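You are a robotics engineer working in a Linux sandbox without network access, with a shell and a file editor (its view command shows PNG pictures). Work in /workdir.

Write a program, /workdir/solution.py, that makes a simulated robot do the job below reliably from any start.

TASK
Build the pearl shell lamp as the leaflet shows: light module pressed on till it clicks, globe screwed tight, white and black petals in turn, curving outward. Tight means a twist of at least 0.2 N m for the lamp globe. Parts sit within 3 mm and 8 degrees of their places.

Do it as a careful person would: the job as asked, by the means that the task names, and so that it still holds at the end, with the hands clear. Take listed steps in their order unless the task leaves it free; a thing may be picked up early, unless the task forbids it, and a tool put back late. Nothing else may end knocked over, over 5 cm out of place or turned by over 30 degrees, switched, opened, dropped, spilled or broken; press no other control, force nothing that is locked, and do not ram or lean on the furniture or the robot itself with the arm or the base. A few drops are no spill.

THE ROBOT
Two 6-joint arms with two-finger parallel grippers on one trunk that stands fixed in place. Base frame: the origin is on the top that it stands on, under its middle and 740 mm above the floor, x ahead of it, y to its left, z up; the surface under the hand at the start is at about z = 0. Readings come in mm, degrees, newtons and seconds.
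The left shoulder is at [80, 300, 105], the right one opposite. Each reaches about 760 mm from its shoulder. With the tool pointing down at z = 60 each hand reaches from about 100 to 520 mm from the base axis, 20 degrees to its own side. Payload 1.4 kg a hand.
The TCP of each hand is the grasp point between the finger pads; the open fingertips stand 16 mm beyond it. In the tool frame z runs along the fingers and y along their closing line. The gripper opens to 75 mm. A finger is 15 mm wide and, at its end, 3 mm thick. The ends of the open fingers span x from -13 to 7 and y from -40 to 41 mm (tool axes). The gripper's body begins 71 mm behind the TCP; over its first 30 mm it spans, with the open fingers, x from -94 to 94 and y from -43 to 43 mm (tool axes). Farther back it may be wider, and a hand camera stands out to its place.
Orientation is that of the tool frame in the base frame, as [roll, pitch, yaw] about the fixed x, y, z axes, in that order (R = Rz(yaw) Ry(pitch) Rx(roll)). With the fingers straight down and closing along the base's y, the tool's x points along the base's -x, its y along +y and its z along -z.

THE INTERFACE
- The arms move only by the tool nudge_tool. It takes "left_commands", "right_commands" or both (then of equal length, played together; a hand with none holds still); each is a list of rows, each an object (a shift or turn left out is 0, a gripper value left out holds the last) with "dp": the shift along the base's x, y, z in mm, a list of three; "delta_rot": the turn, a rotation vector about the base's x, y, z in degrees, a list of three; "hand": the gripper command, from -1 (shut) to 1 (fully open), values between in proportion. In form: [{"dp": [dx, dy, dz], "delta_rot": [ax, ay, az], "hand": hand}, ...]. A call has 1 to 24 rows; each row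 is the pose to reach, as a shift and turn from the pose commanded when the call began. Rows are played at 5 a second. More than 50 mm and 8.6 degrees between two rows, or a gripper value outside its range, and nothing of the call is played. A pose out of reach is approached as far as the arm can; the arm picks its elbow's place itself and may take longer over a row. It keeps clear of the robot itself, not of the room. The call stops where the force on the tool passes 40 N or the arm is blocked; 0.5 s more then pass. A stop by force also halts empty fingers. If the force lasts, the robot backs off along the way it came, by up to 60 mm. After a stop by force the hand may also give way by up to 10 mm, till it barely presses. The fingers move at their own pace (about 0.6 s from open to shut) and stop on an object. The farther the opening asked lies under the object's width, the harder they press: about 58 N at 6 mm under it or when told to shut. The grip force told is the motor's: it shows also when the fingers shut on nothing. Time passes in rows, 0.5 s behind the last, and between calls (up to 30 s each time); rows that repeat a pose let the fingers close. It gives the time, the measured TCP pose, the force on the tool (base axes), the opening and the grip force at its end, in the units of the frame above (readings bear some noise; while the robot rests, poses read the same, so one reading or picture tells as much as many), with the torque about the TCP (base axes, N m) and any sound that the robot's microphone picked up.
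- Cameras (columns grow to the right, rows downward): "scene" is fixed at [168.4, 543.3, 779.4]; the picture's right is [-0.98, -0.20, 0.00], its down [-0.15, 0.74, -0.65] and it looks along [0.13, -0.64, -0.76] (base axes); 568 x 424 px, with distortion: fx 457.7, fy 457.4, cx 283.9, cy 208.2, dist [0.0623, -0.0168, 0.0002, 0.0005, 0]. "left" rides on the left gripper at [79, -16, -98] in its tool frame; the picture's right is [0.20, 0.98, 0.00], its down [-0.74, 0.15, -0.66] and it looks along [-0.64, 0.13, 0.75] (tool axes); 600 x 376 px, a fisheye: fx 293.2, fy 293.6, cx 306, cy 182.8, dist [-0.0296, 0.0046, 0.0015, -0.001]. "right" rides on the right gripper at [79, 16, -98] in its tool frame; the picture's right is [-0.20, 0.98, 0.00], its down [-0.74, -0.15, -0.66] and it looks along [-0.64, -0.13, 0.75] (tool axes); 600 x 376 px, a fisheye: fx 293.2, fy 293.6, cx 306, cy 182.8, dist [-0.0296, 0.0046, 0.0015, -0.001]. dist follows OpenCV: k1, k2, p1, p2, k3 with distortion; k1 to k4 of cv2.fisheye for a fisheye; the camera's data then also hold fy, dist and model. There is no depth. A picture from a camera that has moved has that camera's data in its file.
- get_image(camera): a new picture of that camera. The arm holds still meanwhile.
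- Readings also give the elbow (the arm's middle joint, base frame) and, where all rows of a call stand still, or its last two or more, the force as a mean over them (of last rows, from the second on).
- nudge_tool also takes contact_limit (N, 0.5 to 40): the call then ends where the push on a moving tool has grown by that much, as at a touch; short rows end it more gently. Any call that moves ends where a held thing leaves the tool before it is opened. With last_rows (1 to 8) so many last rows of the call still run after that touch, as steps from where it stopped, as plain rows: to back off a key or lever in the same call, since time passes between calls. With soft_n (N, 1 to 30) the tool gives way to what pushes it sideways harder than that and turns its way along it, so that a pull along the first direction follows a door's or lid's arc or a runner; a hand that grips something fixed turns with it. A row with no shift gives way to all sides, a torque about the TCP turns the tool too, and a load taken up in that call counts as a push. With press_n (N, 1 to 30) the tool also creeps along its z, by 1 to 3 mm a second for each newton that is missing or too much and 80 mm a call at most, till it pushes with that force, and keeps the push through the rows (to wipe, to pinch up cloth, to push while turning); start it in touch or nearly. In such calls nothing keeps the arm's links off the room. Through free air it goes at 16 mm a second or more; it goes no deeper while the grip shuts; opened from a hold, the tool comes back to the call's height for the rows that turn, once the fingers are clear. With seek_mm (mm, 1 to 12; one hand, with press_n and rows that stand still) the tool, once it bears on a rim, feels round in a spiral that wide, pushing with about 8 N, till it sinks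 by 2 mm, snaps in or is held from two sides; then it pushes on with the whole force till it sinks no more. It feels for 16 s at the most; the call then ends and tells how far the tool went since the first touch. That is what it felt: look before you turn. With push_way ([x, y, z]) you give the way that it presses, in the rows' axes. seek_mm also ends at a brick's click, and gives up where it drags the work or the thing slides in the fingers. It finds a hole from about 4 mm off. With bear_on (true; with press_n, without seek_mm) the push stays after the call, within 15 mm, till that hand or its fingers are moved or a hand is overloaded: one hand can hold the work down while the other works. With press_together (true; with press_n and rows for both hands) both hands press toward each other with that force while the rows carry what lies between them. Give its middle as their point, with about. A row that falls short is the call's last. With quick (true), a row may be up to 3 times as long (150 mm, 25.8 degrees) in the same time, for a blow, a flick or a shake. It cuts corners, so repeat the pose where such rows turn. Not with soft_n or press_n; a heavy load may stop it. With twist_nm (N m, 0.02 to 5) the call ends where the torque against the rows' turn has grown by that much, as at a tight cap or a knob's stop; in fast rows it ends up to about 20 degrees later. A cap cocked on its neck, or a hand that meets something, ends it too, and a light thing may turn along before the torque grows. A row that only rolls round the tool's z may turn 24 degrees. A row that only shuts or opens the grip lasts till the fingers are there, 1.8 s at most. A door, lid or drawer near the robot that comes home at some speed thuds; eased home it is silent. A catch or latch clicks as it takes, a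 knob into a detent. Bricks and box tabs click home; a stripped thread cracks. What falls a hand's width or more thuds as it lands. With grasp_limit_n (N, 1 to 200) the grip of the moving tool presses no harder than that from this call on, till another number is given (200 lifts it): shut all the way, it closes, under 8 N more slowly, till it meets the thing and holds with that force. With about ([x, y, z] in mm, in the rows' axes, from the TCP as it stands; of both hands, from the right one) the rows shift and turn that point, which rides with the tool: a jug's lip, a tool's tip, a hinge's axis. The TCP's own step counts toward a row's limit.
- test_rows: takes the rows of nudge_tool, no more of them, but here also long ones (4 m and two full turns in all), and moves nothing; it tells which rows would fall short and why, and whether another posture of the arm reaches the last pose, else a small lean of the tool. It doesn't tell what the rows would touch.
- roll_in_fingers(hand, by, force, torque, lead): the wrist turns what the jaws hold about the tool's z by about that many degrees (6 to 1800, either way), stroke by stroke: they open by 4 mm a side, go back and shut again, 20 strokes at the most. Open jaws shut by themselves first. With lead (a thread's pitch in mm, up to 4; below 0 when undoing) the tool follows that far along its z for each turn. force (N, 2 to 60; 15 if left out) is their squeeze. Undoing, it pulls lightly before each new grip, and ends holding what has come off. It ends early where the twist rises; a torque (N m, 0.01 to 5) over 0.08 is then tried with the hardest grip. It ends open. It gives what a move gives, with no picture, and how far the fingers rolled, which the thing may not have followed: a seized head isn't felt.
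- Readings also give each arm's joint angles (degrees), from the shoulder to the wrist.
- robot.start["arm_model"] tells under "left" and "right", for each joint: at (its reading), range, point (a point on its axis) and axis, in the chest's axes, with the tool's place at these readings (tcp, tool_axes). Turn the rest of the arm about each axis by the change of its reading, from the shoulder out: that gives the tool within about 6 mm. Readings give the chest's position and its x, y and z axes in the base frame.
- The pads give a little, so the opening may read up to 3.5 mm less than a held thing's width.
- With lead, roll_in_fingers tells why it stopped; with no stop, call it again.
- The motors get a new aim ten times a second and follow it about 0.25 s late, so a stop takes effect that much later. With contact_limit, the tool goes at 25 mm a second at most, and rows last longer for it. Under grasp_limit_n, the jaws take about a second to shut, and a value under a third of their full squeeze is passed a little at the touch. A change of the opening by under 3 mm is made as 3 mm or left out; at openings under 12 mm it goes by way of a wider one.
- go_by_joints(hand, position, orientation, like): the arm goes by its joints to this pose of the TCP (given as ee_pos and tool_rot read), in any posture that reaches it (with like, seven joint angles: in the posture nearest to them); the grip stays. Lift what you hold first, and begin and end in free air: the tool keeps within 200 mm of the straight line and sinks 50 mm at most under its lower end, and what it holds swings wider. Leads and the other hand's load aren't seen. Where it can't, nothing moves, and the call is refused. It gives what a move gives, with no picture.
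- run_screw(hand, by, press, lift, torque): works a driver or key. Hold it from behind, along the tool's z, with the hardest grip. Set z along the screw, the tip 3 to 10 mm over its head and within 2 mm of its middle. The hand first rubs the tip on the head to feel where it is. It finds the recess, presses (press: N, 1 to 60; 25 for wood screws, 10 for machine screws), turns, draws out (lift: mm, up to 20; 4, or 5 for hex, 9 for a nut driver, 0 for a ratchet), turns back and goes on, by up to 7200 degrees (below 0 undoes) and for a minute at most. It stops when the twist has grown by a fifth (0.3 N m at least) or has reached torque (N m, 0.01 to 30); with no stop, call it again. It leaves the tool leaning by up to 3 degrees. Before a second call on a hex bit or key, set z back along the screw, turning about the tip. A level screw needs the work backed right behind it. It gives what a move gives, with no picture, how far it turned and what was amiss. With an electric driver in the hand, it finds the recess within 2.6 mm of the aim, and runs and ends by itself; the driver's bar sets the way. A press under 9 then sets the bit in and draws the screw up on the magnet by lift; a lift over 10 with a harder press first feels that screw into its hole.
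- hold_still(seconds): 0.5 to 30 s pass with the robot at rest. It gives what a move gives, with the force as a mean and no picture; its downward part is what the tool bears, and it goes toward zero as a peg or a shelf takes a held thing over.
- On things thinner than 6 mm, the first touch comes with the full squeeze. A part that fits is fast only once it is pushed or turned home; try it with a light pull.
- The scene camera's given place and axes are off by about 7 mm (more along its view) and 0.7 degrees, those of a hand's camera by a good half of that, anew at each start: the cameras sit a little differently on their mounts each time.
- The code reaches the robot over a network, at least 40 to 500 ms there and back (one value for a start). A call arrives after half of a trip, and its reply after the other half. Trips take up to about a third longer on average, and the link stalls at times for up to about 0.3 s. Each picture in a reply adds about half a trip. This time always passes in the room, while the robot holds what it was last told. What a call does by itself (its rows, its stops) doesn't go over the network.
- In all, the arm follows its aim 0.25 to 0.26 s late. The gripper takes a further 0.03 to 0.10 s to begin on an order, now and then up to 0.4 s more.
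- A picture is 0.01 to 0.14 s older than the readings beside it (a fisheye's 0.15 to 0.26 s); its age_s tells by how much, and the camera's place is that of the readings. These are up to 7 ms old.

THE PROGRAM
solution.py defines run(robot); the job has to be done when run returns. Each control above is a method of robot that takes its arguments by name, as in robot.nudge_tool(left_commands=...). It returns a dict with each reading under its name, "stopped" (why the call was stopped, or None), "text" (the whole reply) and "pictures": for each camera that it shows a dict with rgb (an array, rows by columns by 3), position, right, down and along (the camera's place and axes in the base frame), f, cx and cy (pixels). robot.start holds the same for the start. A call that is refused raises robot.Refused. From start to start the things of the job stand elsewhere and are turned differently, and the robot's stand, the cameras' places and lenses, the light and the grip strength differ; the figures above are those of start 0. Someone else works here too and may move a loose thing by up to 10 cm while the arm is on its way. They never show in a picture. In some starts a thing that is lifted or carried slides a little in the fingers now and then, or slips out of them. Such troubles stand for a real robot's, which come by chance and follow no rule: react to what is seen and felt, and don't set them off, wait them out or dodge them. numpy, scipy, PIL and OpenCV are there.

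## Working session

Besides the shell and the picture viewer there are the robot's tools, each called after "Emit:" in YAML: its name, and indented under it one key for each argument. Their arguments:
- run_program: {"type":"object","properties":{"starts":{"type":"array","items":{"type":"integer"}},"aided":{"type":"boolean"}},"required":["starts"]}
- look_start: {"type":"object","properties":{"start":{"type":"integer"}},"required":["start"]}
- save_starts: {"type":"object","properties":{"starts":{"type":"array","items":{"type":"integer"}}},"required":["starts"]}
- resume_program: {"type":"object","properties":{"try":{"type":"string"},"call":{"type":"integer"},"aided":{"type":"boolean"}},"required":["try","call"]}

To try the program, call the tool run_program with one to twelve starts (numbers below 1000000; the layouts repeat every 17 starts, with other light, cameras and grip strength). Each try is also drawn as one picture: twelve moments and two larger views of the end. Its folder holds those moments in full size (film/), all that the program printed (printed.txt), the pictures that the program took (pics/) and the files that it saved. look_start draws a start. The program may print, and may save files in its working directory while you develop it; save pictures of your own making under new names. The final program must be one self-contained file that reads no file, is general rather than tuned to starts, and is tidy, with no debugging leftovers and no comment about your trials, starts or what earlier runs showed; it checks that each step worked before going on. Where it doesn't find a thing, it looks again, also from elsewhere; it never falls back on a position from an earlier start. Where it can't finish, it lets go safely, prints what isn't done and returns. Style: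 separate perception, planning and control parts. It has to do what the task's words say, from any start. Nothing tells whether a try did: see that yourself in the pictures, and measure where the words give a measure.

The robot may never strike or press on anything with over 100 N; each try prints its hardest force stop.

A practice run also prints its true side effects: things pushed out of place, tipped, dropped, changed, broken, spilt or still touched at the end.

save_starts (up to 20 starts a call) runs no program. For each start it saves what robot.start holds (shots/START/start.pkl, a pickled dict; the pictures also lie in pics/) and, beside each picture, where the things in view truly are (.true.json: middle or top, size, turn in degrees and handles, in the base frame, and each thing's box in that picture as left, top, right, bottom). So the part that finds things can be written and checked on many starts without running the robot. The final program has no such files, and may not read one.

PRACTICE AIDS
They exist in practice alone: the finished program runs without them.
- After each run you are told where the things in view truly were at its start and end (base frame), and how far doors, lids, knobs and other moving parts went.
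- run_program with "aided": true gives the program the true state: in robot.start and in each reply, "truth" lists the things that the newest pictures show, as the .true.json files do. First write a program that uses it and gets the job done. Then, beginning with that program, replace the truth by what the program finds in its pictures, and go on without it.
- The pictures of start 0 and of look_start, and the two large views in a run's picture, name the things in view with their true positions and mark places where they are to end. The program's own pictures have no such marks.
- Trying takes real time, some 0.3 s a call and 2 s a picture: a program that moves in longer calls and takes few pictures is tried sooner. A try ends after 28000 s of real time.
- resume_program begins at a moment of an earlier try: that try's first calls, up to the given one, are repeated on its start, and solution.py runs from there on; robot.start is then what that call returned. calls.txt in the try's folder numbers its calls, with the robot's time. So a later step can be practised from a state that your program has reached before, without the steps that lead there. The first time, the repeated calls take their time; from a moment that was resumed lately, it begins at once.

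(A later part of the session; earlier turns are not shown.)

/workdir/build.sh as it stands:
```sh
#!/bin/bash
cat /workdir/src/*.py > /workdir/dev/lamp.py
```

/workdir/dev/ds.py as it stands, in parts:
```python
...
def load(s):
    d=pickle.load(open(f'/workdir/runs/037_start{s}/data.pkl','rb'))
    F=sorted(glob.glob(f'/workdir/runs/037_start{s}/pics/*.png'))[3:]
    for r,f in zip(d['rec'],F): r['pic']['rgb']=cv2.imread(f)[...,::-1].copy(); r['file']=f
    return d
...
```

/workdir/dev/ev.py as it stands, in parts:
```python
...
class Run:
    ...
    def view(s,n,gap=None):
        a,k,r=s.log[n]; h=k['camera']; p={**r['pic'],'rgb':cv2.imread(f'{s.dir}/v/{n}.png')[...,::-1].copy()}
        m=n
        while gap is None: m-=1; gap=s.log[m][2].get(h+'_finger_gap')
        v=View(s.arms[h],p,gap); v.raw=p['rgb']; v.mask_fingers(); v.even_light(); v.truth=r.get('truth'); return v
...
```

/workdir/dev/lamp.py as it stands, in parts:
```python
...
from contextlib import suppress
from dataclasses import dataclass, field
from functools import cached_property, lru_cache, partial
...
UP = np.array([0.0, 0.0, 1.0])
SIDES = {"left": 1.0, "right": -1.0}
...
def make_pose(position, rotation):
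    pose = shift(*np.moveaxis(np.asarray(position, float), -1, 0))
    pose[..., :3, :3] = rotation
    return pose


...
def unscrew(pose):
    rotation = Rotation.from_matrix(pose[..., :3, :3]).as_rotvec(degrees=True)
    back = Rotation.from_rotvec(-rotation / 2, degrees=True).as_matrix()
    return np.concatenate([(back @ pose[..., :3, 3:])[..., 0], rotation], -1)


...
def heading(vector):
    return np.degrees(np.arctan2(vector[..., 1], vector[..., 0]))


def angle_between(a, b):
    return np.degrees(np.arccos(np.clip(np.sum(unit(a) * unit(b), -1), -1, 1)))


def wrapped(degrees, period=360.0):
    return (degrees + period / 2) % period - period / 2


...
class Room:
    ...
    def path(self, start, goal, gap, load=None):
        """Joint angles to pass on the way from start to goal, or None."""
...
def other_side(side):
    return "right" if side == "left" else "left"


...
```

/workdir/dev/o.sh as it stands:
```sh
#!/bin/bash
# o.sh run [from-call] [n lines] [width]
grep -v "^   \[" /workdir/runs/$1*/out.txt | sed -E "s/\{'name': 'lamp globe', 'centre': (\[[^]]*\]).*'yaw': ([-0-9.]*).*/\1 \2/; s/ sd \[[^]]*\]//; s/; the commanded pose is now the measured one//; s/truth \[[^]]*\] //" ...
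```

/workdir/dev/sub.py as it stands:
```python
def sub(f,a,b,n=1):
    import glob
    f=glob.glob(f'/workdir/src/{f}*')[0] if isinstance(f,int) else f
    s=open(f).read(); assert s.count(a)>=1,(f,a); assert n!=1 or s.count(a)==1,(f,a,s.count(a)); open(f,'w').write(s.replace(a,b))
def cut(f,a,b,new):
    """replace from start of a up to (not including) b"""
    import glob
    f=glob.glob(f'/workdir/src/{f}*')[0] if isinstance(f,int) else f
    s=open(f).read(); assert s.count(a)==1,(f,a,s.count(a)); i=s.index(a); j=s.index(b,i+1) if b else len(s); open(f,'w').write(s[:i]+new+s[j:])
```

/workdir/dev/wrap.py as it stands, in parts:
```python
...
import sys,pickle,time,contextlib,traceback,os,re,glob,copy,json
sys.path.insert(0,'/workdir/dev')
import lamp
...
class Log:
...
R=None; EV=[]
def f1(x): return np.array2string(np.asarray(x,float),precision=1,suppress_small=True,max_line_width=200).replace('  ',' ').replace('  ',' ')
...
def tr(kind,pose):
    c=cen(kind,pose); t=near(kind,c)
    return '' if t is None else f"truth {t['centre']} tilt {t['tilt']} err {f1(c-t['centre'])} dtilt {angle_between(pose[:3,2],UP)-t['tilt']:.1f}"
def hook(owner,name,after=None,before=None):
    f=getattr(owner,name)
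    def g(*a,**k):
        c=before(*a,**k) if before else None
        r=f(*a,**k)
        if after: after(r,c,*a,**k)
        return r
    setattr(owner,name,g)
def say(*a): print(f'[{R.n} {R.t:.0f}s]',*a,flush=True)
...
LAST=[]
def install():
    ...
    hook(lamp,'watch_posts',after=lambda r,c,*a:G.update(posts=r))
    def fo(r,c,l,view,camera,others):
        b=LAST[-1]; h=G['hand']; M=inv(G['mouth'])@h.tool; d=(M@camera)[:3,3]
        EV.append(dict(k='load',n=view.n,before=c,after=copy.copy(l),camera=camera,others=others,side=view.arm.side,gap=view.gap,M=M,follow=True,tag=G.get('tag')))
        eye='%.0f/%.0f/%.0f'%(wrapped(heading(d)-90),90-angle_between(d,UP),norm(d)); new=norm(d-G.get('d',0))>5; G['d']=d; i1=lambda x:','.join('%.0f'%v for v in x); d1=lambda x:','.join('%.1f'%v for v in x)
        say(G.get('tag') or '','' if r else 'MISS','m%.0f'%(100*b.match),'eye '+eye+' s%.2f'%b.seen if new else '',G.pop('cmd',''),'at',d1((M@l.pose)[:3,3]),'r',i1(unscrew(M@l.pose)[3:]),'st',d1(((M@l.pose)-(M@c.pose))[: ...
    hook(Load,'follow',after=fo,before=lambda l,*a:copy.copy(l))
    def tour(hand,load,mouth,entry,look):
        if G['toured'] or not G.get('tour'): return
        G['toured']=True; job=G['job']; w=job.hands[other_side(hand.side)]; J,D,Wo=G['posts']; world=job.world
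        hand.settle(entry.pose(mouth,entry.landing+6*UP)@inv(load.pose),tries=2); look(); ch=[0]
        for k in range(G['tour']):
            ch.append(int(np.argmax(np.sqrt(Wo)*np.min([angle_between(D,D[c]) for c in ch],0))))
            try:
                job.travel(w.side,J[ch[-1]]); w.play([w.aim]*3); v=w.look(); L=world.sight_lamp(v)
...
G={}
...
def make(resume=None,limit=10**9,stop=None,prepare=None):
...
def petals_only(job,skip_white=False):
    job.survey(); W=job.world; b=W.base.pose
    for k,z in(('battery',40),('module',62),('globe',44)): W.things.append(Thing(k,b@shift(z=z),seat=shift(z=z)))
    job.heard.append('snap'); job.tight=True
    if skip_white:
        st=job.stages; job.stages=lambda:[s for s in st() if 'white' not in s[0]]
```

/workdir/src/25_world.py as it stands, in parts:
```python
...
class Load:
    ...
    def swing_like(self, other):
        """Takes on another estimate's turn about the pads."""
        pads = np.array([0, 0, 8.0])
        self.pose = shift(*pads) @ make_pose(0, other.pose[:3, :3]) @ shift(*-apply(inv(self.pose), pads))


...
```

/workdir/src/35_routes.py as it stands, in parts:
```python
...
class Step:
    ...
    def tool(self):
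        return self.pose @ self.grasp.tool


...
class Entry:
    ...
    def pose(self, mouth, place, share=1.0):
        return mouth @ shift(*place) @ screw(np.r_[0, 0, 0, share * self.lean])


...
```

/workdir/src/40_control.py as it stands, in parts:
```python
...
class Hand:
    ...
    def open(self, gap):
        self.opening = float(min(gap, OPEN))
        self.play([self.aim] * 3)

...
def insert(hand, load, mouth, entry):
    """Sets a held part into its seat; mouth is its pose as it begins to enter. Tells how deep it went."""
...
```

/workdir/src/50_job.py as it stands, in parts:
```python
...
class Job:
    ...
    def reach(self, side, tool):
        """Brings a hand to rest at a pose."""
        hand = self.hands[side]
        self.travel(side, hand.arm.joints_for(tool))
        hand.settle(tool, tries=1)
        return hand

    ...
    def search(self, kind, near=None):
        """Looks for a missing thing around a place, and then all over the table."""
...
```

```bash
cd /workdir; cat > /tmp/e.py <<'EOF'
import sys; sys.path.insert(0,'/workdir/dev')
from sub import *
sub(10,"from dataclasses import dataclass, field","from dataclasses import dataclass, field, replace")
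sub(25,"make_pose(0, other.pose[:3, :3])","make_pose(np.zeros(3), other.pose[:3, :3])")
W='/workdir/dev/wrap.py'
cut(W,"    def fo(r,c,l,view,camera,others):","G={}",'''    def fo(r,c,l,view,camera,others):
        b=max(LAST,key=lambda f:f.quality); h=G['hand']; M=inv(G['mouth'])@h.tool; d=(M@camera)[:3,3]
        EV.append(dict(k='load',n=view.n,before=c,after=copy.copy(l),camera=camera,others=others,side=view.arm.side,gap=view.gap,M=M,follow=True,tag=G.get('tag')))
        eye='%.0f/%.0f/%.0f'%(wrapped(heading(d)-90),90-angle_between(d,UP),norm(d)); new=norm(d-G.get('d',0))>5; G['d']=d; i1=lambda x:','.join('%.0f'%v for v in x); d1=lambda x:','.join('%.1f'%v for v in x)
        say('' if r else 'MISS','m%.0f'%(100*b.match),'h%d'%len(LAST) if len(LAST)>1 else '','eye '+eye+' s%.2f'%b.seen if new else '',G.pop('cmd',''),'at',d1((M@l.pose)[:3,3]),'r',i1(unscrew(M@l.pose)[3:]),'st',d1(((M@l.pose)-(M@c.pose))[:3,3]),'Fz %.0f'%R.last[h.side+'_ft_force'][2],'err'+tr(l.kind,h.tool@l.pose).split('err')[-1] if new else '')
    hook(Load,'follow',after=fo,before=lambda l,*a:(LAST.clear(),copy.copy(l))[1])
    def gl0(h,tool,pace=15.,hold=3,push=None):
        w=G.get('watch')
        if w is not None and h is w.holder: G['cmd']='go '+','.join('%.1f'%v for v in (inv(w.mouth)@tool@w.held.pose)[:3,3])
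    hook(Hand,'glide',before=gl0)
    hook(Watch,'raise_by',before=lambda w,h:say('  raise %.1f'%h))
    hook(lamp,'plant',before=lambda h,w,e:G.update(watch=w),after=lambda r,c,*a:(say('  planted',f1(r)),G.pop('watch')))
''')
EOF
python3 /tmp/e.py && ./build.sh && cat > solution.py <<'EOF'
import sys,os; sys.path.insert(0,'/workdir/dev'); import wrap
n=int(os.getcwd().split('start')[-1]); run=wrap.make(limit=330,prepare=lambda j:wrap.petals_only(j,n%2))
EOF
cd dev && python3 -c "import wrap; wrap.install()"
```

```text
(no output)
```

Emit:
run_program:
  starts: [143,137,138,142,144,139,149,150]
  aided: true

```text
start 143: the program ran to its end; ended at 496 s after 300 calls; force stops 0; side effects: none; picture: runs/050_start143/film.png
truly, at the start (base frame, mm): lamp base middle [160.0, 23.0, 31.0], turned -81.0 degrees; lamp battery middle [504.0, -32.0, 20.0], turned 177.0 degrees; white shell petal middle [466.0, 162.0, 10.0], turned 104.0 degrees; white shell petal middle [462.0, 302.0, 10.0], turned 4.0 degrees; white shell petal middle [337.0, -2.0, 10.0], turned 28.0 degrees; black shell petal middle [322.0, -127.0, 10.0], turned -170.0 degrees; black shell petal middle [433.0, -186.0, 10.0], turned -121.0 degrees; black shell petal middle [515.0, -443.0, 10.0], turned 92.0 degrees; light module middle [321.0, 120.0, 12.0], turned -67.0 degrees; lamp globe middle [479.0, 51.0, 29.0], turned 112.0 degrees; leaflet middle [658.0, 116.0, 133.0], turned -86.0 degrees; polished half shell middle [670.0, -400.0, 6.0], turned -90.0 degrees; polished half shell middle [610.0, -550.0, 6.0], turned -20.0 degrees
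truly, at the end (base frame, mm): lamp base middle [160.0, 23.0, 31.0], turned -81.0 degrees; lamp battery middle [504.0, -32.0, 20.0], turned 177.0 degrees; white shell petal middle [466.0, 162.0, 10.0], turned 104.0 degrees; white shell petal middle [462.0, 302.0, 10.0], turned 4.0 degrees; white shell petal middle [337.0, -2.0, 10.0], turned 28.0 degrees; black shell petal middle [173.0, -51.0, 74.0], turned -171.0 degrees; black shell petal middle [218.0, 71.0, 74.0], turned -51.0 degrees; black shell petal middle [90.0, 50.0, 74.0], turned 69.0 degrees; light module middle [321.0, 120.0, 12.0], turned -67.0 degrees; lamp globe middle [479.0, 51.0, 29.0], turned 112.0 degrees
4 troubles; The lamp is built. | [300 496s] END cpu 52

start 137: the program ran to its end; ended at 424 s after 256 calls; force stops 0; side effects: none; picture: runs/050_start137/film.png
truly, at the start (base frame, mm): lamp base middle [391.0, 34.0, 31.0], turned 66.0 degrees; lamp battery middle [220.0, 117.0, 20.0], turned 58.0 degrees; white shell petal middle [269.0, 226.0, 10.0], turned 16.0 degrees; white shell petal middle [462.0, 335.0, 10.0], turned -58.0 degrees; white shell petal middle [501.0, 446.0, 10.0], turned 68.0 degrees; black shell petal middle [468.0, -419.0, 10.0], turned 88.0 degrees; black shell petal middle [284.0, -151.0, 10.0], turned 49.0 degrees; black shell petal middle [166.0, -182.0, 10.0], turned -102.0 degrees; light module middle [510.0, -221.0, 12.0], turned -123.0 degrees; lamp globe middle [105.0, 77.0, 29.0], turned -58.0 degrees; polished half shell middle [670.0, -350.0, 6.0], turned -90.0 degrees; leaflet middle [644.0, 93.0, 133.0], turned -85.0 degrees; polished half shell middle [610.0, -500.0, 6.0], turned -20.0 degrees
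truly, at the end (base frame, mm): lamp base middle [391.0, 34.0, 31.0], turned 66.0 degrees; lamp battery middle [220.0, 117.0, 20.0], turned 58.0 degrees; white shell petal middle [269.0, 226.0, 10.0], turned 16.0 degrees; white shell petal middle [462.0, 335.0, 10.0], turned -58.0 degrees; white shell petal middle [501.0, 446.0, 10.0], turned 68.0 degrees; black shell petal middle [347.0, 96.0, 74.0], turned 36.0 degrees; black shell petal middle [360.0, -34.0, 74.0], turned 156.0 degrees; black shell petal middle [465.0, 42.0, 74.0], turned -84.0 degrees; light module middle [510.0, -221.0, 12.0], turned -123.0 degrees; lamp globe middle [105.0, 77.0, 29.0], turned -58.0 degrees
0 troubles; The lamp is built. | [256 424s] END cpu 50

start 138: the program ran to its end; ended at 550 s after 347 calls; force stops 0; side effects: none; picture: runs/050_start138/film.png
truly, at the start (base frame, mm): lamp base middle [170.0, -78.0, 31.0], turned 109.0 degrees; lamp battery middle [288.0, 86.0, 20.0], turned -152.0 degrees; white shell petal middle [157.0, 103.0, 10.0], turned -142.0 degrees; white shell petal middle [420.0, 133.0, 15.0], turned -103.0 degrees; white shell petal middle [431.0, 244.0, 10.0], turned -157.0 degrees; black shell petal middle [363.0, -466.0, 16.0], turned 180.0 degrees; black shell petal middle [213.0, -324.0, 10.0], turned 155.0 degrees; black shell petal middle [482.0, -205.0, 10.0], turned 71.0 degrees; light module middle [411.0, -174.0, 12.0], turned 37.0 degrees; lamp globe middle [341.0, -69.0, 29.0], turned 88.0 degrees; leaflet middle [597.0, 82.0, 133.0], turned -86.0 degrees; polished half shell middle [670.0, -450.0, 6.0], turned -90.0 degrees; polished half shell middle [610.0, -600.0, 6.0], turned -20.0 degrees
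truly, at the end (base frame, mm): lamp base middle [170.0, -78.0, 31.0], turned 109.0 degrees; lamp battery middle [288.0, 86.0, 20.0], turned -152.0 degrees; white shell petal middle [146.0, -6.0, 74.0], turned 19.0 degrees; white shell petal middle [244.0, -92.0, 74.0], turned -101.0 degrees; white shell petal middle [120.0, -134.0, 74.0], turned 139.0 degrees; black shell petal middle [363.0, -466.0, 16.0], turned 180.0 degrees; black shell petal middle [220.0, -21.0, 74.0], turned -41.0 degrees; black shell petal middle [482.0, -205.0, 10.0], turned 71.0 degrees; light module middle [411.0, -174.0, 12.0], turned 37.0 degrees; lamp globe middle [341.0, -69.0, 29.0], turned 88.0 degrees; leaflet middle [597.0, 82.0, 133.0], turned -86.0 degrees
0 troubles; [347 550s] stopped by harness | [347 550s] END cpu 54

start 142: the program ran to its end; ended at 256 s after 126 calls; force stops 0; side effects: petal white1 is still touched; picture: runs/050_start142/film.png
truly, at the start (base frame, mm): lamp base middle [417.0, 17.0, 31.0], turned -11.0 degrees; lamp battery middle [496.0, 235.0, 20.0], turned -177.0 degrees; white shell petal middle [272.0, 51.0, 10.0], turned 145.0 degrees; white shell petal middle [280.0, 396.0, 10.0], turned 78.0 degrees; white shell petal middle [115.0, -17.0, 10.0], turned -120.0 degrees; black shell petal middle [351.0, -267.0, 16.0], turned 96.0 degrees; black shell petal middle [313.0, -446.0, 10.0], turned 14.0 degrees; black shell petal middle [296.0, -278.0, 10.0], turned -48.0 degrees; light module middle [72.0, -132.0, 12.0], turned 130.0 degrees; lamp globe middle [231.0, -76.0, 29.0], turned 98.0 degrees; leaflet middle [650.0, 80.0, 133.0], turned -95.0 degrees; polished half shell middle [670.0, -450.0, 6.0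], turned -90.0 degrees; polished half shell middle [610.0, -600.0, 6.0], turned -20.0 degrees
truly, at the end (base frame, mm): lamp base middle [417.0, 17.0, 31.0], turned -11.0 degrees; lamp battery middle [496.0, 235.0, 20.0], turned -177.0 degrees; white shell petal middle [211.0, -478.0, 261.0], turned 129.0 degrees; white shell petal middle [280.0, 396.0, 10.0], turned 78.0 degrees; white shell petal middle [115.0, -17.0, 10.0], turned -120.0 degrees; black shell petal middle [351.0, -267.0, 16.0], turned 96.0 degrees; black shell petal middle [313.0, -446.0, 10.0], turned 14.0 degrees; black shell petal middle [296.0, -278.0, 10.0], turned -48.0 degrees; light module middle [72.0, -132.0, 12.0], turned 130.0 degrees; lamp globe middle [231.0, -76.0, 29.0], turned 98.0 degrees
23 troubles; Not done: fitting white petal 1, fitting white petal 2, fitting white petal 3, fitting black petal 1, fitting black petal 2, fitting black petal 3 | [126 256s] END cpu 47

start 144: the program ran to its end; ended at 388 s after 240 calls; force stops 0; side effects: petal white2 is still touched; picture: runs/050_start144/film.png
truly, at the start (base frame, mm): lamp base middle [390.0, 248.0, 31.0], turned 105.0 degrees; lamp battery middle [147.0, 341.0, 20.0], turned 97.0 degrees; white shell petal middle [182.0, 490.0, 10.0], turned -16.0 degrees; white shell petal middle [352.0, 467.0, 16.0], turned -73.0 degrees; white shell petal middle [326.0, 391.0, 10.0], turned -93.0 degrees; black shell petal middle [480.0, -91.0, 10.0], turned -46.0 degrees; black shell petal middle [453.0, 40.0, 10.0], turned 47.0 degrees; black shell petal middle [255.0, -27.0, 10.0], turned -33.0 degrees; light module middle [77.0, 84.0, 12.0], turned 75.0 degrees; lamp globe middle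 [191.0, 158.0, 29.0], turned -133.0 degrees; leaflet middle [616.0, 333.0, 133.0], turned -89.0 degrees; polished half shell middle [610.0, -300.0, 6.0], turned -20.0 degrees; polished half shell middle [670.0, -150.0, 6.0], turned -90.0 degrees
truly, at the end (base frame, mm): lamp base middle [390.0, 249.0, 31.0], turned 105.0 degrees; lamp battery middle [147.0, 341.0, 20.0], turned 97.0 degrees; white shell petal middle [318.0, 268.0, 74.0], turned 75.0 degrees; white shell petal middle [246.0, 489.0, 293.0], turned -43.0 degrees; black shell petal middle [480.0, -91.0, 10.0], turned -46.0 degrees; black shell petal middle [453.0, 40.0, 10.0], turned 47.0 degrees; black shell petal middle [255.0, -27.0, 10.0], turned -33.0 degrees; light module middle [77.0, 84.0, 12.0], turned 75.0 degrees; lamp globe middle [183.0, 164.0, 29.0], turned 142.0 degrees
23 troubles; Not done: fitting white petal 3, fitting black petal 1, fitting black petal 2, fitting black petal 3 | [240 388s] END cpu 71

start 139: the program ran to its end; ended at 483 s after 273 calls; force stops 0; side effects: none; picture: runs/050_start139/film.png
truly, at the start (base frame, mm): lamp base middle [376.0, -18.0, 31.0], turned 4.0 degrees; lamp battery middle [275.0, 309.0, 20.0], turned -56.0 degrees; white shell petal middle [173.0, 113.0, 10.0], turned 23.0 degrees; white shell petal middle [325.0, 158.0, 10.0], turned 136.0 degrees; white shell petal middle [448.0, 161.0, 10.0], turned -171.0 degrees; black shell petal middle [547.0, -194.0, 10.0], turned -87.0 degrees; black shell petal middle [208.0, -101.0, 10.0], turned -85.0 degrees; black shell petal middle [93.0, -99.0, 10.0], turned 96.0 degrees; light module middle [565.0, -113.0, 12.0], turned -103.0 degrees; lamp globe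 middle [241.0, -251.0, 29.0], turned -159.0 degrees; leaflet middle [634.0, 198.0, 133.0], turned -83.0 degrees; polished half shell middle [670.0, -350.0, 6.0], turned -90.0 degrees; polished half shell middle [610.0, -500.0, 6.0], turned -20.0 degrees
truly, at the end (base frame, mm): lamp base middle [376.0, -18.0, 31.0], turned 4.0 degrees; lamp battery middle [275.0, 309.0, 20.0], turned -56.0 degrees; white shell petal middle [173.0, 113.0, 10.0], turned 23.0 degrees; white shell petal middle [325.0, 158.0, 10.0], turned 136.0 degrees; white shell petal middle [448.0, 161.0, 10.0], turned -171.0 degrees; black shell petal middle [334.0, 44.0, 74.0], turned 34.0 degrees; black shell petal middle [344.0, -86.0, 74.0], turned 154.0 degrees; black shell petal middle [451.0, -12.0, 74.0], turned -86.0 degrees; lamp globe middle [241.0, -251.0, 29.0], turned -159.0 degrees
1 troubles; The lamp is built. | [273 483s] END cpu 62

start 149: the program ran to its end; ended at 664 s after 364 calls; force stops 0; side effects: none; picture: runs/050_start149/film.png
truly, at the start (base frame, mm): lamp base middle [305.0, 54.0, 31.0], turned 174.0 degrees; lamp battery middle [284.0, 215.0, 20.0], turned 153.0 degrees; white shell petal middle [224.0, 383.0, 10.0], turned -22.0 degrees; white shell petal middle [424.0, 452.0, 10.0], turned -48.0 degrees; white shell petal middle [402.0, 309.0, 10.0], turned 171.0 degrees; black shell petal middle [461.0, -212.0, 10.0], turned 29.0 degrees; black shell petal middle [319.0, -314.0, 10.0], turned -163.0 degrees; black shell petal middle [317.0, -126.0, 10.0], turned -12.0 degrees; light module middle [199.0, -139.0, 12.0], turned 4.0 degrees; lamp globe middle [127.0, 92.0, 29.0], turned 127.0 degrees; leaflet middle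 [632.0, 174.0, 133.0], turned -86.0 degrees; polished half shell middle [670.0, -350.0, 6.0], turned -90.0 degrees; polished half shell middle [610.0, -500.0, 6.0], turned -20.0 degrees
truly, at the end (base frame, mm): lamp base middle [305.0, 54.0, 31.0], turned 174.0 degrees; lamp battery middle [284.0, 215.0, 20.0], turned 153.0 degrees; white shell petal middle [224.0, 383.0, 10.0], turned -22.0 degrees; white shell petal middle [424.0, 452.0, 10.0], turned -48.0 degrees; white shell petal middle [402.0, 309.0, 10.0], turned 171.0 degrees; black shell petal middle [569.0, -298.0, 10.0], turned -77.0 degrees; black shell petal middle [348.0, 115.0, 74.0], turned -36.0 degrees; black shell petal middle [230.0, 61.0, 74.0], turned 84.0 degrees; light module middle [199.0, -139.0, 12.0], turned 4.0 degrees; lamp globe middle [127.0, 92.0, 29.0], turned 127.0 degrees
4 troubles; [364 664s] stopped by harness | [364 664s] END cpu 71

start 150: the program ran to its end; ended at 186 s after 94 calls; force stops 0; side effects: petal white2 is still touched; picture: runs/050_start150/film.png
truly, at the start (base frame, mm): lamp base middle [377.0, -178.0, 31.0], turned 82.0 degrees; lamp battery middle [212.0, 132.0, 20.0], turned 53.0 degrees; white shell petal middle [219.0, -105.0, 10.0], turned 29.0 degrees; white shell petal middle [133.0, -64.0, 10.0], turned -13.0 degrees; white shell petal middle [422.0, 20.0, 10.0], turned 174.0 degrees; black shell petal middle [309.0, -513.0, 10.0], turned 29.0 degrees; black shell petal middle [417.0, -481.0, 10.0], turned 151.0 degrees; black shell petal middle [202.0, -332.0, 10.0], turned -76.0 degrees; light module middle [249.0, 45.0, 12.0], turned 29.0 degrees; lamp globe middle [185.0, -214.0, 29.0], turned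 43.0 degrees; leaflet middle [618.0, 63.0, 133.0], turned -83.0 degrees; polished half shell middle [670.0, -550.0, 6.0], turned -90.0 degrees
truly, at the end (base frame, mm): lamp base middle [377.0, -178.0, 31.0], turned 82.0 degrees; lamp battery middle [212.0, 132.0, 20.0], turned 53.0 degrees; white shell petal middle [219.0, -105.0, 10.0], turned 29.0 degrees; white shell petal middle [208.0, 479.0, 256.0], turned 46.0 degrees; white shell petal middle [422.0, 20.0, 10.0], turned 174.0 degrees; black shell petal middle [309.0, -513.0, 10.0], turned 29.0 degrees; black shell petal middle [417.0, -481.0, 10.0], turned 151.0 degrees; black shell petal middle [202.0, -332.0, 10.0], turned -76.0 degrees; light module middle [249.0, 45.0, 12.0], turned 29.0 degrees; lamp globe middle [185.0, -214.0, 29.0], turned 43.0 degrees
23 troubles; Not done: fitting white petal 1, fitting white petal 2, fitting white petal 3, fitting black petal 1, fitting black petal 2, fitting black petal 3 | [94 186s] END cpu 40
```

```bash
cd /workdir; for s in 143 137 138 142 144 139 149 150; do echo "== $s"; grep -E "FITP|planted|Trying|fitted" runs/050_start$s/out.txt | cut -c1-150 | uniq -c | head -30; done
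```

```text
== 143
      1 [69 130s] FITP left cost 1.5 [209.3 61.7 26.1] az 39 down 29.6
      1 [108 183s]   planted 13.2
      1 [112 189s]   fitted black petal [-0.5 -1.2 -0.5 -3.5 0.2 -0.2] seen 0.86 m 0.83 truth [218.0, 71.0, 74.0] tilt 4 err [ 1.8 -0.7 1.1] dtilt -3.9
      1 [139 237s] FITP left cost 2.1 [106.8 45. 26.2] az 159 down 49.8
      1 [173 284s]   planted 11.9
      1 [177 290s]   fitted black petal [ 0.3 -0.4 -0.6 -2.3 -0.7 -1.5] seen 0.88 m 0.84 truth [90.0, 50.0, 74.0] tilt 4 err [ 4.2 -0.2 1.2] dtilt -3.9
      1 Trying again: the left hand has missed the black petal.
      1 [224 382s] FITP right cost 1.4 [172.5 -35.5 26.2] az -81 down 27.9
      1 Trying again: the left arm stopped: out of reach.
      1 [238 408s] FITP right cost 3.2 [172.5 -35.5 26.2] az -81 down 27.5
      1 Trying again: the right arm stopped: out of reach.
      1 [244 419s] FITP right cost 3.4 [172.5 -35.5 26.2] az -81 down 27.5
      1 Trying again: the right arm stopped: out of reach.
      1 [250 431s] FITP right cost 3.6 [172.5 -35.5 26.2] az -81 down 27.5
      1 [292 479s]   planted 11.8
      1 [296 484s]   fitted black petal [-0.3 -0.5 -0.3 -2.2 -0.3 1.2] seen 0.83 m 0.89 truth [173.0, -51.0, 74.0] tilt 4 err [1.7 2.2 1.2] dtilt -3.9
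== 137
      1 [69 130s] FITP left cost 2.8 [450.5 39.5 25.8] az 5 down 62.6
      1 [99 172s]   planted 13.6
      1 [103 177s]   fitted black petal [-0.1 -0. -1.3 -1.8 0.3 1.5] seen 0.70 m 0.96 truth [465.0, 42.0, 74.0] tilt 4 err [-1. -1.2 0.8] dtilt -3.9
      1 [133 237s] FITP right cost 1.3 [365.6 -20.4 26. ] az -115 down 24.3
      1 [168 289s]   planted 12.3
      1 [172 294s]   fitted black petal [-0.9 1.2 -1.2 -0.6 1. 0.9] seen 0.81 m 0.78 truth [360.0, -34.0, 74.0] tilt 4 err [0. 1.3 1. ] dtilt -3.9
      1 [202 348s] FITP left cost 1.2 [356.1 83.1 26. ] az 125 down 24.8
      1 [249 410s]   planted 12.4
      1 [253 416s]   fitted black petal [ 0.4 -0.4 0.8 -2.5 0. -0.4] seen 0.83 m 0.90 truth [347.0, 96.0, 74.0] tilt 4 err [ 1.4 -1.9 1. ] dtilt -3.9
== 138
      1 [69 135s] FITP left cost 1.5 [151.3 -21.7 26.2] az 109 down 29.4
      1 [115 194s]   planted 11.1
      1 [119 200s]   fitted white petal [ 0.1 0.6 0.9 -1.6 -1.8 0.5] seen 0.85 m 0.66 truth [146.0, -6.0, 74.0] tilt 4 err [ 1.1 -2.9 1.2] dtilt -3.9
      1 [146 250s] FITP right cost 1.2 [ 131. -123.6 26.2] az -131 down 24.8
      1 [194 312s]   planted 11.9
      1 [198 318s]   fitted white petal [-0.7 -0.8 0.8 -2.3 1.5 -0.1] seen 0.87 m 0.64 truth [120.0, -134.0, 74.0] tilt 4 err [2.1 0.3 1.2] dtilt -3.9
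      1 [229 371s] FITP right cost 1.6 [229.4 -90.3 26.1] az -11 down 37.9
      1 [269 426s]   planted 13.8
      1 [273 431s]   fitted white petal [-1.4 0.2 -0.9 -2.3 3.2 0.5] seen 0.85 m 0.86 truth [244.0, -92.0, 74.0] tilt 4 err [-1.3 -0.9 1.1] dtilt -3.9
      1 [302 488s] FITP left cost 1.6 [210.2 -33.4 26.1] az 49 down 25.2
      1 [343 544s]   planted 11.8
      1 [347 550s]   fitted black petal [ 0.3 0.3 3.6 -0.9 0.2 -0.9] seen 0.84 m 0.91 truth [220.0, -21.0, 74.0] tilt 4 err [-0.9 -2.3 1.1] dtilt -3.9
== 142
      1 [70 152s] FITP right cost 3.3 [380.1 -28.5 25.9] az -131 down 24.5
      1 Trying again: the right arm stopped: out of reach.
      1 [86 182s] FITP right cost 4.6 [380.1 -28.5 25.9] az -131 down 24.9
      1 Trying again: the left arm stopped: out of reach.
     20 Trying again: no way on for the white petal.
      1 Trying again: no place to lay the white petal.
== 144
      1 [72 137s] FITP right cost 2.8 [334.3 264.3 26. ] az 164 down 75.9
      1 [106 181s]   planted 12.5
      1 [110 186s]   fitted white petal [-0.9 -0.5 0.2 -1. 0.7 1.4] seen 0.83 m 0.75 truth [318.0, 268.0, 74.0] tilt 4 err [ 3.3 -0.1 1.1] dtilt -4.0
      1 [139 236s] FITP right cost 9.0 [406.9 189.9 26. ] az -76 down 75.9
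      1 [185 294s]   planted 11.7
      1 [189 299s]   fitted white petal [-0.1 -0.2 1.5 -2.5 1.6 0.2] seen 0.84 m 0.75 truth [409.0, 176.0, 74.0] tilt 4 err [1.2 0.8 1. ] dtilt -4.0
      1 Trying again: the left arm stopped: stopped in row 2 (left hand): the held thing left the tool; the commanded pose is now the measured one.
     22 Trying again: no way to take the white petal.
== 139
      1 [72 142s] FITP right cost 1.1 [351.6 -72.3 26. ] az -116 down 25.4
      1 [107 194s]   planted 12.5
      1 [111 200s]   fitted black petal [ 0.4 0.3 -1.5 -2. -0.8 -0.1] seen 0.84 m 0.88 truth [344.0, -86.0, 74.0] tilt 4 err [1.7 1.5 1. ] dtilt -3.9
      1 Trying again: the right arm stopped: out of reach.
      1 [157 291s] FITP left cost 2.3 [437.5 -13.9 25.9] az 4 down 63.6
      1 [191 344s]   planted 14.7
      1 [195 349s]   fitted black petal [-2.2 -2. 2.5 -4.8 1.7 1. ] seen 0.86 m 0.85 truth [451.0, -12.0, 74.0] tilt 4 err [ 0. -0.9 0.8] dtilt -3.9
      1 [227 411s] FITP left cost 1.7 [344. 31.3 26. ] az 124 down 27.1
      1 [266 469s]   planted 13.6
      1 [270 474s]   fitted black petal [ 1.7 -1. 0.1 -3. -1.3 -0.9] seen 0.85 m 0.78 truth [334.0, 44.0, 74.0] tilt 4 err [ 2.4 -1.5 1. ] dtilt -3.9
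== 149
      1 [67 141s] FITP left cost 1.0 [245.8 57.7 26.2] az 175 down 25.
      1 [111 207s]   planted 0.1
      1 [141 245s]   planted 12.6
      1 [145 251s]   fitted black petal [ 0.2 -0.6 0.5 -2.1 1.3 -0.9] seen 0.85 m 0.93 truth [230.0, 61.0, 74.0] tilt 4 err [ 2.5 -2. 1.3] dtilt -3.8
      1 [175 310s] FITP left cost 1.4 [340.2 101.1 25.9] az 55 down 38.4
      1 [216 374s]   planted 12.2
      1 [220 380s]   fitted black petal [ 0.2 -2.1 -0.4 -3.2 -1.1 -0.7] seen 0.85 m 0.87 truth [348.0, 115.0, 74.0] tilt 4 err [ 0.2 -2.9 0.9] dtilt -3.8
      1 Trying again: the left arm stopped: stopped in row 7 (left hand): the held thing left the tool; the commanded pose is now the measured one.
      1 Trying again: the right arm stopped: out of reach.
      1 Trying again: the right arm can't reach its goal.
      1 [295 543s] FITP right cost 3.2 [330.6 -2.3 25.9] az -65 down 75.8
      1 Trying again: the right arm stopped: stopped in row 7 (right hand): the held thing left the tool; the commanded pose is now the measured one.
== 150
     22 Trying again: no way on for the white petal.
      1 Trying again: no place to lay the white petal.
```

```bash
cd /workdir; dev/o.sh 050_start142 44 40 200; echo; dev/o.sh 050_start150 44 20 200; echo; dev/o.sh 050_start144 190 30 200
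```

```text
[47 106s]   take tilt 108 err [ 1.5 -1.3 2.3] dtilt -0.3
[50 113s]   gap 15.4 slip [-0.1 -0. -0.3 0. 0.1 0. ]
[52 116s]   load own True 1 seen 0.59 q 1.00 step [-0.1 1.5 1.5 0.7 0.1 -0.3] tilt 108 err [ 2.7 -0.4 2.9] dtilt -0.0
[52 116s] PASS cost 7.0 [327.8 92.9 129.6]
[56 124s]   load own True 1 seen 0.60 q 0.87 step [-0. -0.2 -0.1 0.2 0. 0.2] tilt 74 err [ 2.9 -0.3 2.5] dtilt -1.5
[62 137s]   take tilt 74 err [4.2 0.5 1.1] dtilt -0.2
[65 143s]   gap 3.6 slip [-1.2 -0. -1. 0. 0. 0. ]
[69 148s]   load other True 1 seen 0.72 q 0.94 step [ 0.2 -0.4 0.4 -0.4 -0.1 0.1] tilt 73 err [3.6 1.2 1.5] dtilt 0.6
[70 152s] FITP right cost 3.3 [380.1 -28.5 25.9] az -131 down 24.5
[76 166s]   lamp True slots 3 seen 0.54 m 0.80 tilt 0 err [ 3.3 -1.5 0.2] dtilt 0.5
[79 172s]  m71 h8 eye -74/33/243 s0.73  at -5.4,-1.2,23.2 r 11,9,1 st -1.1,-3.5,2.1 Fz 0 err [ 5.8 -0.5 0.3] dtilt 1.8
[82 176s]  m74    at -3.2,1.1,10.3 r 20,15,-0 st 0.5,-0.3,0.3 Fz -2 
Trying again: the right arm stopped: out of reach.
[86 182s] FITP right cost 4.6 [380.1 -28.5 25.9] az -131 down 24.9
[90 191s]   lamp True slots 3 seen 0.51 m 0.81 tilt 0 err [4.4 0. 0.4] dtilt 0.4
[93 197s]  m75  eye -74/32/247 s0.75  at -1.6,-1.4,23.9 r 9,7,-2 st -1.2,-2.7,2.2 Fz -3 err [ 4.8 -1.3 -0.1] dtilt 0.5
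[96 201s]  m86    at 3.2,0.4,12.0 r 20,14,-0 st 5.0,0.4,1.4 Fz 2 
Trying again: the left arm stopped: out of reach.
Trying again: no way on for the white petal.
Trying again: no place to lay the white petal.
Not done: fitting white petal 1, fitting white petal 2, fitting white petal 3, fitting black petal 1, fitting black petal 2, fitting black petal 3
[126 256s] END cpu 47

[48 106s]   take tilt 108 err [-0.6 -0.5 5.5] dtilt -0.4
[51 113s]   gap 15.5 slip [ 0.1 -0. 0.2 0. -0.4 0. ]
[53 115s]   load own True 1 seen 0.57 q 0.87 step [-0. 2. -0.4 0.2 0.4 -0.4] tilt 108 err [ 0. -1.3 5.8] dtilt 0.1
[53 115s] PASS cost 8.8 [341. 17.9 135.7]
[56 121s]   load own True 1 seen 0.57 q 0.92 step [-0.2 -0.7 0.1 -1.2 -0. -0.4] tilt 100 err [ 1.6 -0.5 2.4] dtilt -2.4
[61 132s]   take tilt 100 err [-0.6 0.5 6.9] dtilt -0.3
[64 138s]   gap 3.6 slip [-1.2 -0. 1.7 0. -0.5 -0. ]
[68 143s]   load other True 1 seen 0.73 q 0.92 step [ 3.6 -0.6 -0.6 -0.2 -1.7 0.2] tilt 99 err [ 0.8 -1.1 4.9] dtilt -1.0
Trying again: no way on for the white petal.
Trying again: no place to lay the white petal.
Not done: fitting white petal 1, fitting white petal 2, fitting white petal 3, fitting black petal 1, fitting black petal 2, fitting black petal 3
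[94 186s] END cpu 40

[197 312s]   take tilt 70 err [11.6 2.2 -4.7] dtilt -3.8
Trying again: the left arm stopped: stopped in row 2 (left hand): the held thing left the tool.
[199 316s] search white petal [363.8 469.3 11. ]
Trying again: no way to take the white petal.
Not done: fitting white petal 3, fitting black petal 1, fitting black petal 2, fitting black petal 3
[240 388s] END cpu 71
```

```bash
cd /workdir; cat > dev/oor.py <<'EOF'
"""oor.py NNN: all 'out of reach' stops"""
import sys,glob,pickle,re; sys.path.insert(0,'/workdir/dev')
import wrap; from wrap import *
for d in sorted(glob.glob(f'/workdir/runs/{sys.argv[1]}*')):
    if not os.path.exists(d+'/log.pkl'): continue
    L=pickle.load(open(d+'/log.pkl','rb'))['log']
    for n,name,k,r in L:
        if 'out of reach' in r.get('text',''):
            side=[s for s in SIDES if s+'_commands' in k][0]; o=other_side(side)
            m=re.search(r'[^\n]*out of reach[^\n]*',r['text']).group(0)
            print(d[-12:],n,side,len(k[side+'_commands']),f1(r[side+'_joint angles']),'tcp',f1(r[side+'_ee_pos']),'other',f1(r[o+'_joint angles']),f1(r[o+'_ee_pos'])); print('    ',m[:330])
EOF
python3 dev/oor.py 050
```

```text
050_start139 120 right 9 [103.1 -12.5 0. 136.9 54.8 86.4 -85. ] tcp [ 47.5 -99.2 31.2] other [-44.4 -30.3 0. 97.3 69.4 90.8 1. ] [218.4 457. 279.2]
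     right hand out of reach, approached as far as the arm can: row 5 (row 5: the arm would meet the robot's body; short by 4.0 mm and 0.0 degrees)
050_start142 84 left 8 [ 47.9 -10.4 0. 144.1 0.1 56.6 94.1] tcp [185.4 -30.2 110.4] other [ 41.5 30.8 0. 64.3 79.4 101.6 77.1] [367.7 -16.4 124.6]
     left hand out of reach, approached as far as the arm can: row 5 (row 5: the arm would meet the other arm; short by 9.0 mm and 2.0 degrees)
050_start142 85 right 5 [ 41.4 30.8 0. 64.3 79.4 101.6 77.1] tcp [367.8 -16.8 124.6] other [ 47.8 -10.3 0. 143.9 0.5 56.4 93.9] [185.4 -30. 110.3]
     right hand out of reach, approached as far as the arm can: row 1 (row 1: the arm would meet the other arm; short by 6.0 mm and 1.0 degrees)
050_start142 100 left 9 [ 76.3 1.6 0. 91.4 55.9 126.1 89.8] tcp [214.4 -70.3 215.5] other [ 41.5 33.5 0. 59.9 82. 100.8 75.1] [368.9 -12.2 125.2]
     left hand out of reach, approached as far as the arm can: row 9 (row 9: the arm would meet the other arm; short by 12.0 mm and 2.0 degrees)
050_start143 236 left 3 [ 32.9 -14.5 0. 109.6 53.2 49.8 -85.6] tcp [289.3 63.7 201.7] other [60.5 4.7 0. 99.5 72.4 86.6 49.8] [160.2 -35.4 127.1]
     left hand out of reach, approached as far as the arm can: row 1 (row 1: the arm would meet the other arm; short by 20.0 mm and 6.0 degrees)
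050_start143 243 right 14 [ 48.3 0.6 0. 101.6 72.6 73.9 39.3] tcp [179.6 -56.3 147.6] other [ 37.5 7.6 0. 78.2 73.9 60.4 -66.4] [317.3 42.8 215.1]
     right hand out of reach, approached as far as the arm can: row 14 (row 14: the arm would meet the other arm; short by 12.0 mm and 2.0 degrees)
050_start143 249 right 14 [ 48.5 0.9 0. 101.1 71.8 76.1 41.4] tcp [186.7 -53.7 146.4] other [ 37.1 27. 0. 68. 78.1 43.6 -99.6] [342.7 -27.5 161.3]
     right hand out of reach, approached as far as the arm can: row 14 (row 14: the arm would meet the other arm; short by 25.0 mm and 4.0 degrees)
050_start149 263 right 10 [ 111. -41.8 0. 159.2 20.7 146.6 -116.8] tcp [140.9 -62.8 157. ] other [ 56.1 -35.8 0. 154.3 -7.4 54.6 -88.8] [193.2 -6.3 169.3]
     right hand out of reach, approached as far as the arm can: row 7 (row 7: joint 6 at its end (1 is at the shoulder); short by 3.0 mm and 0.0 degrees)
```

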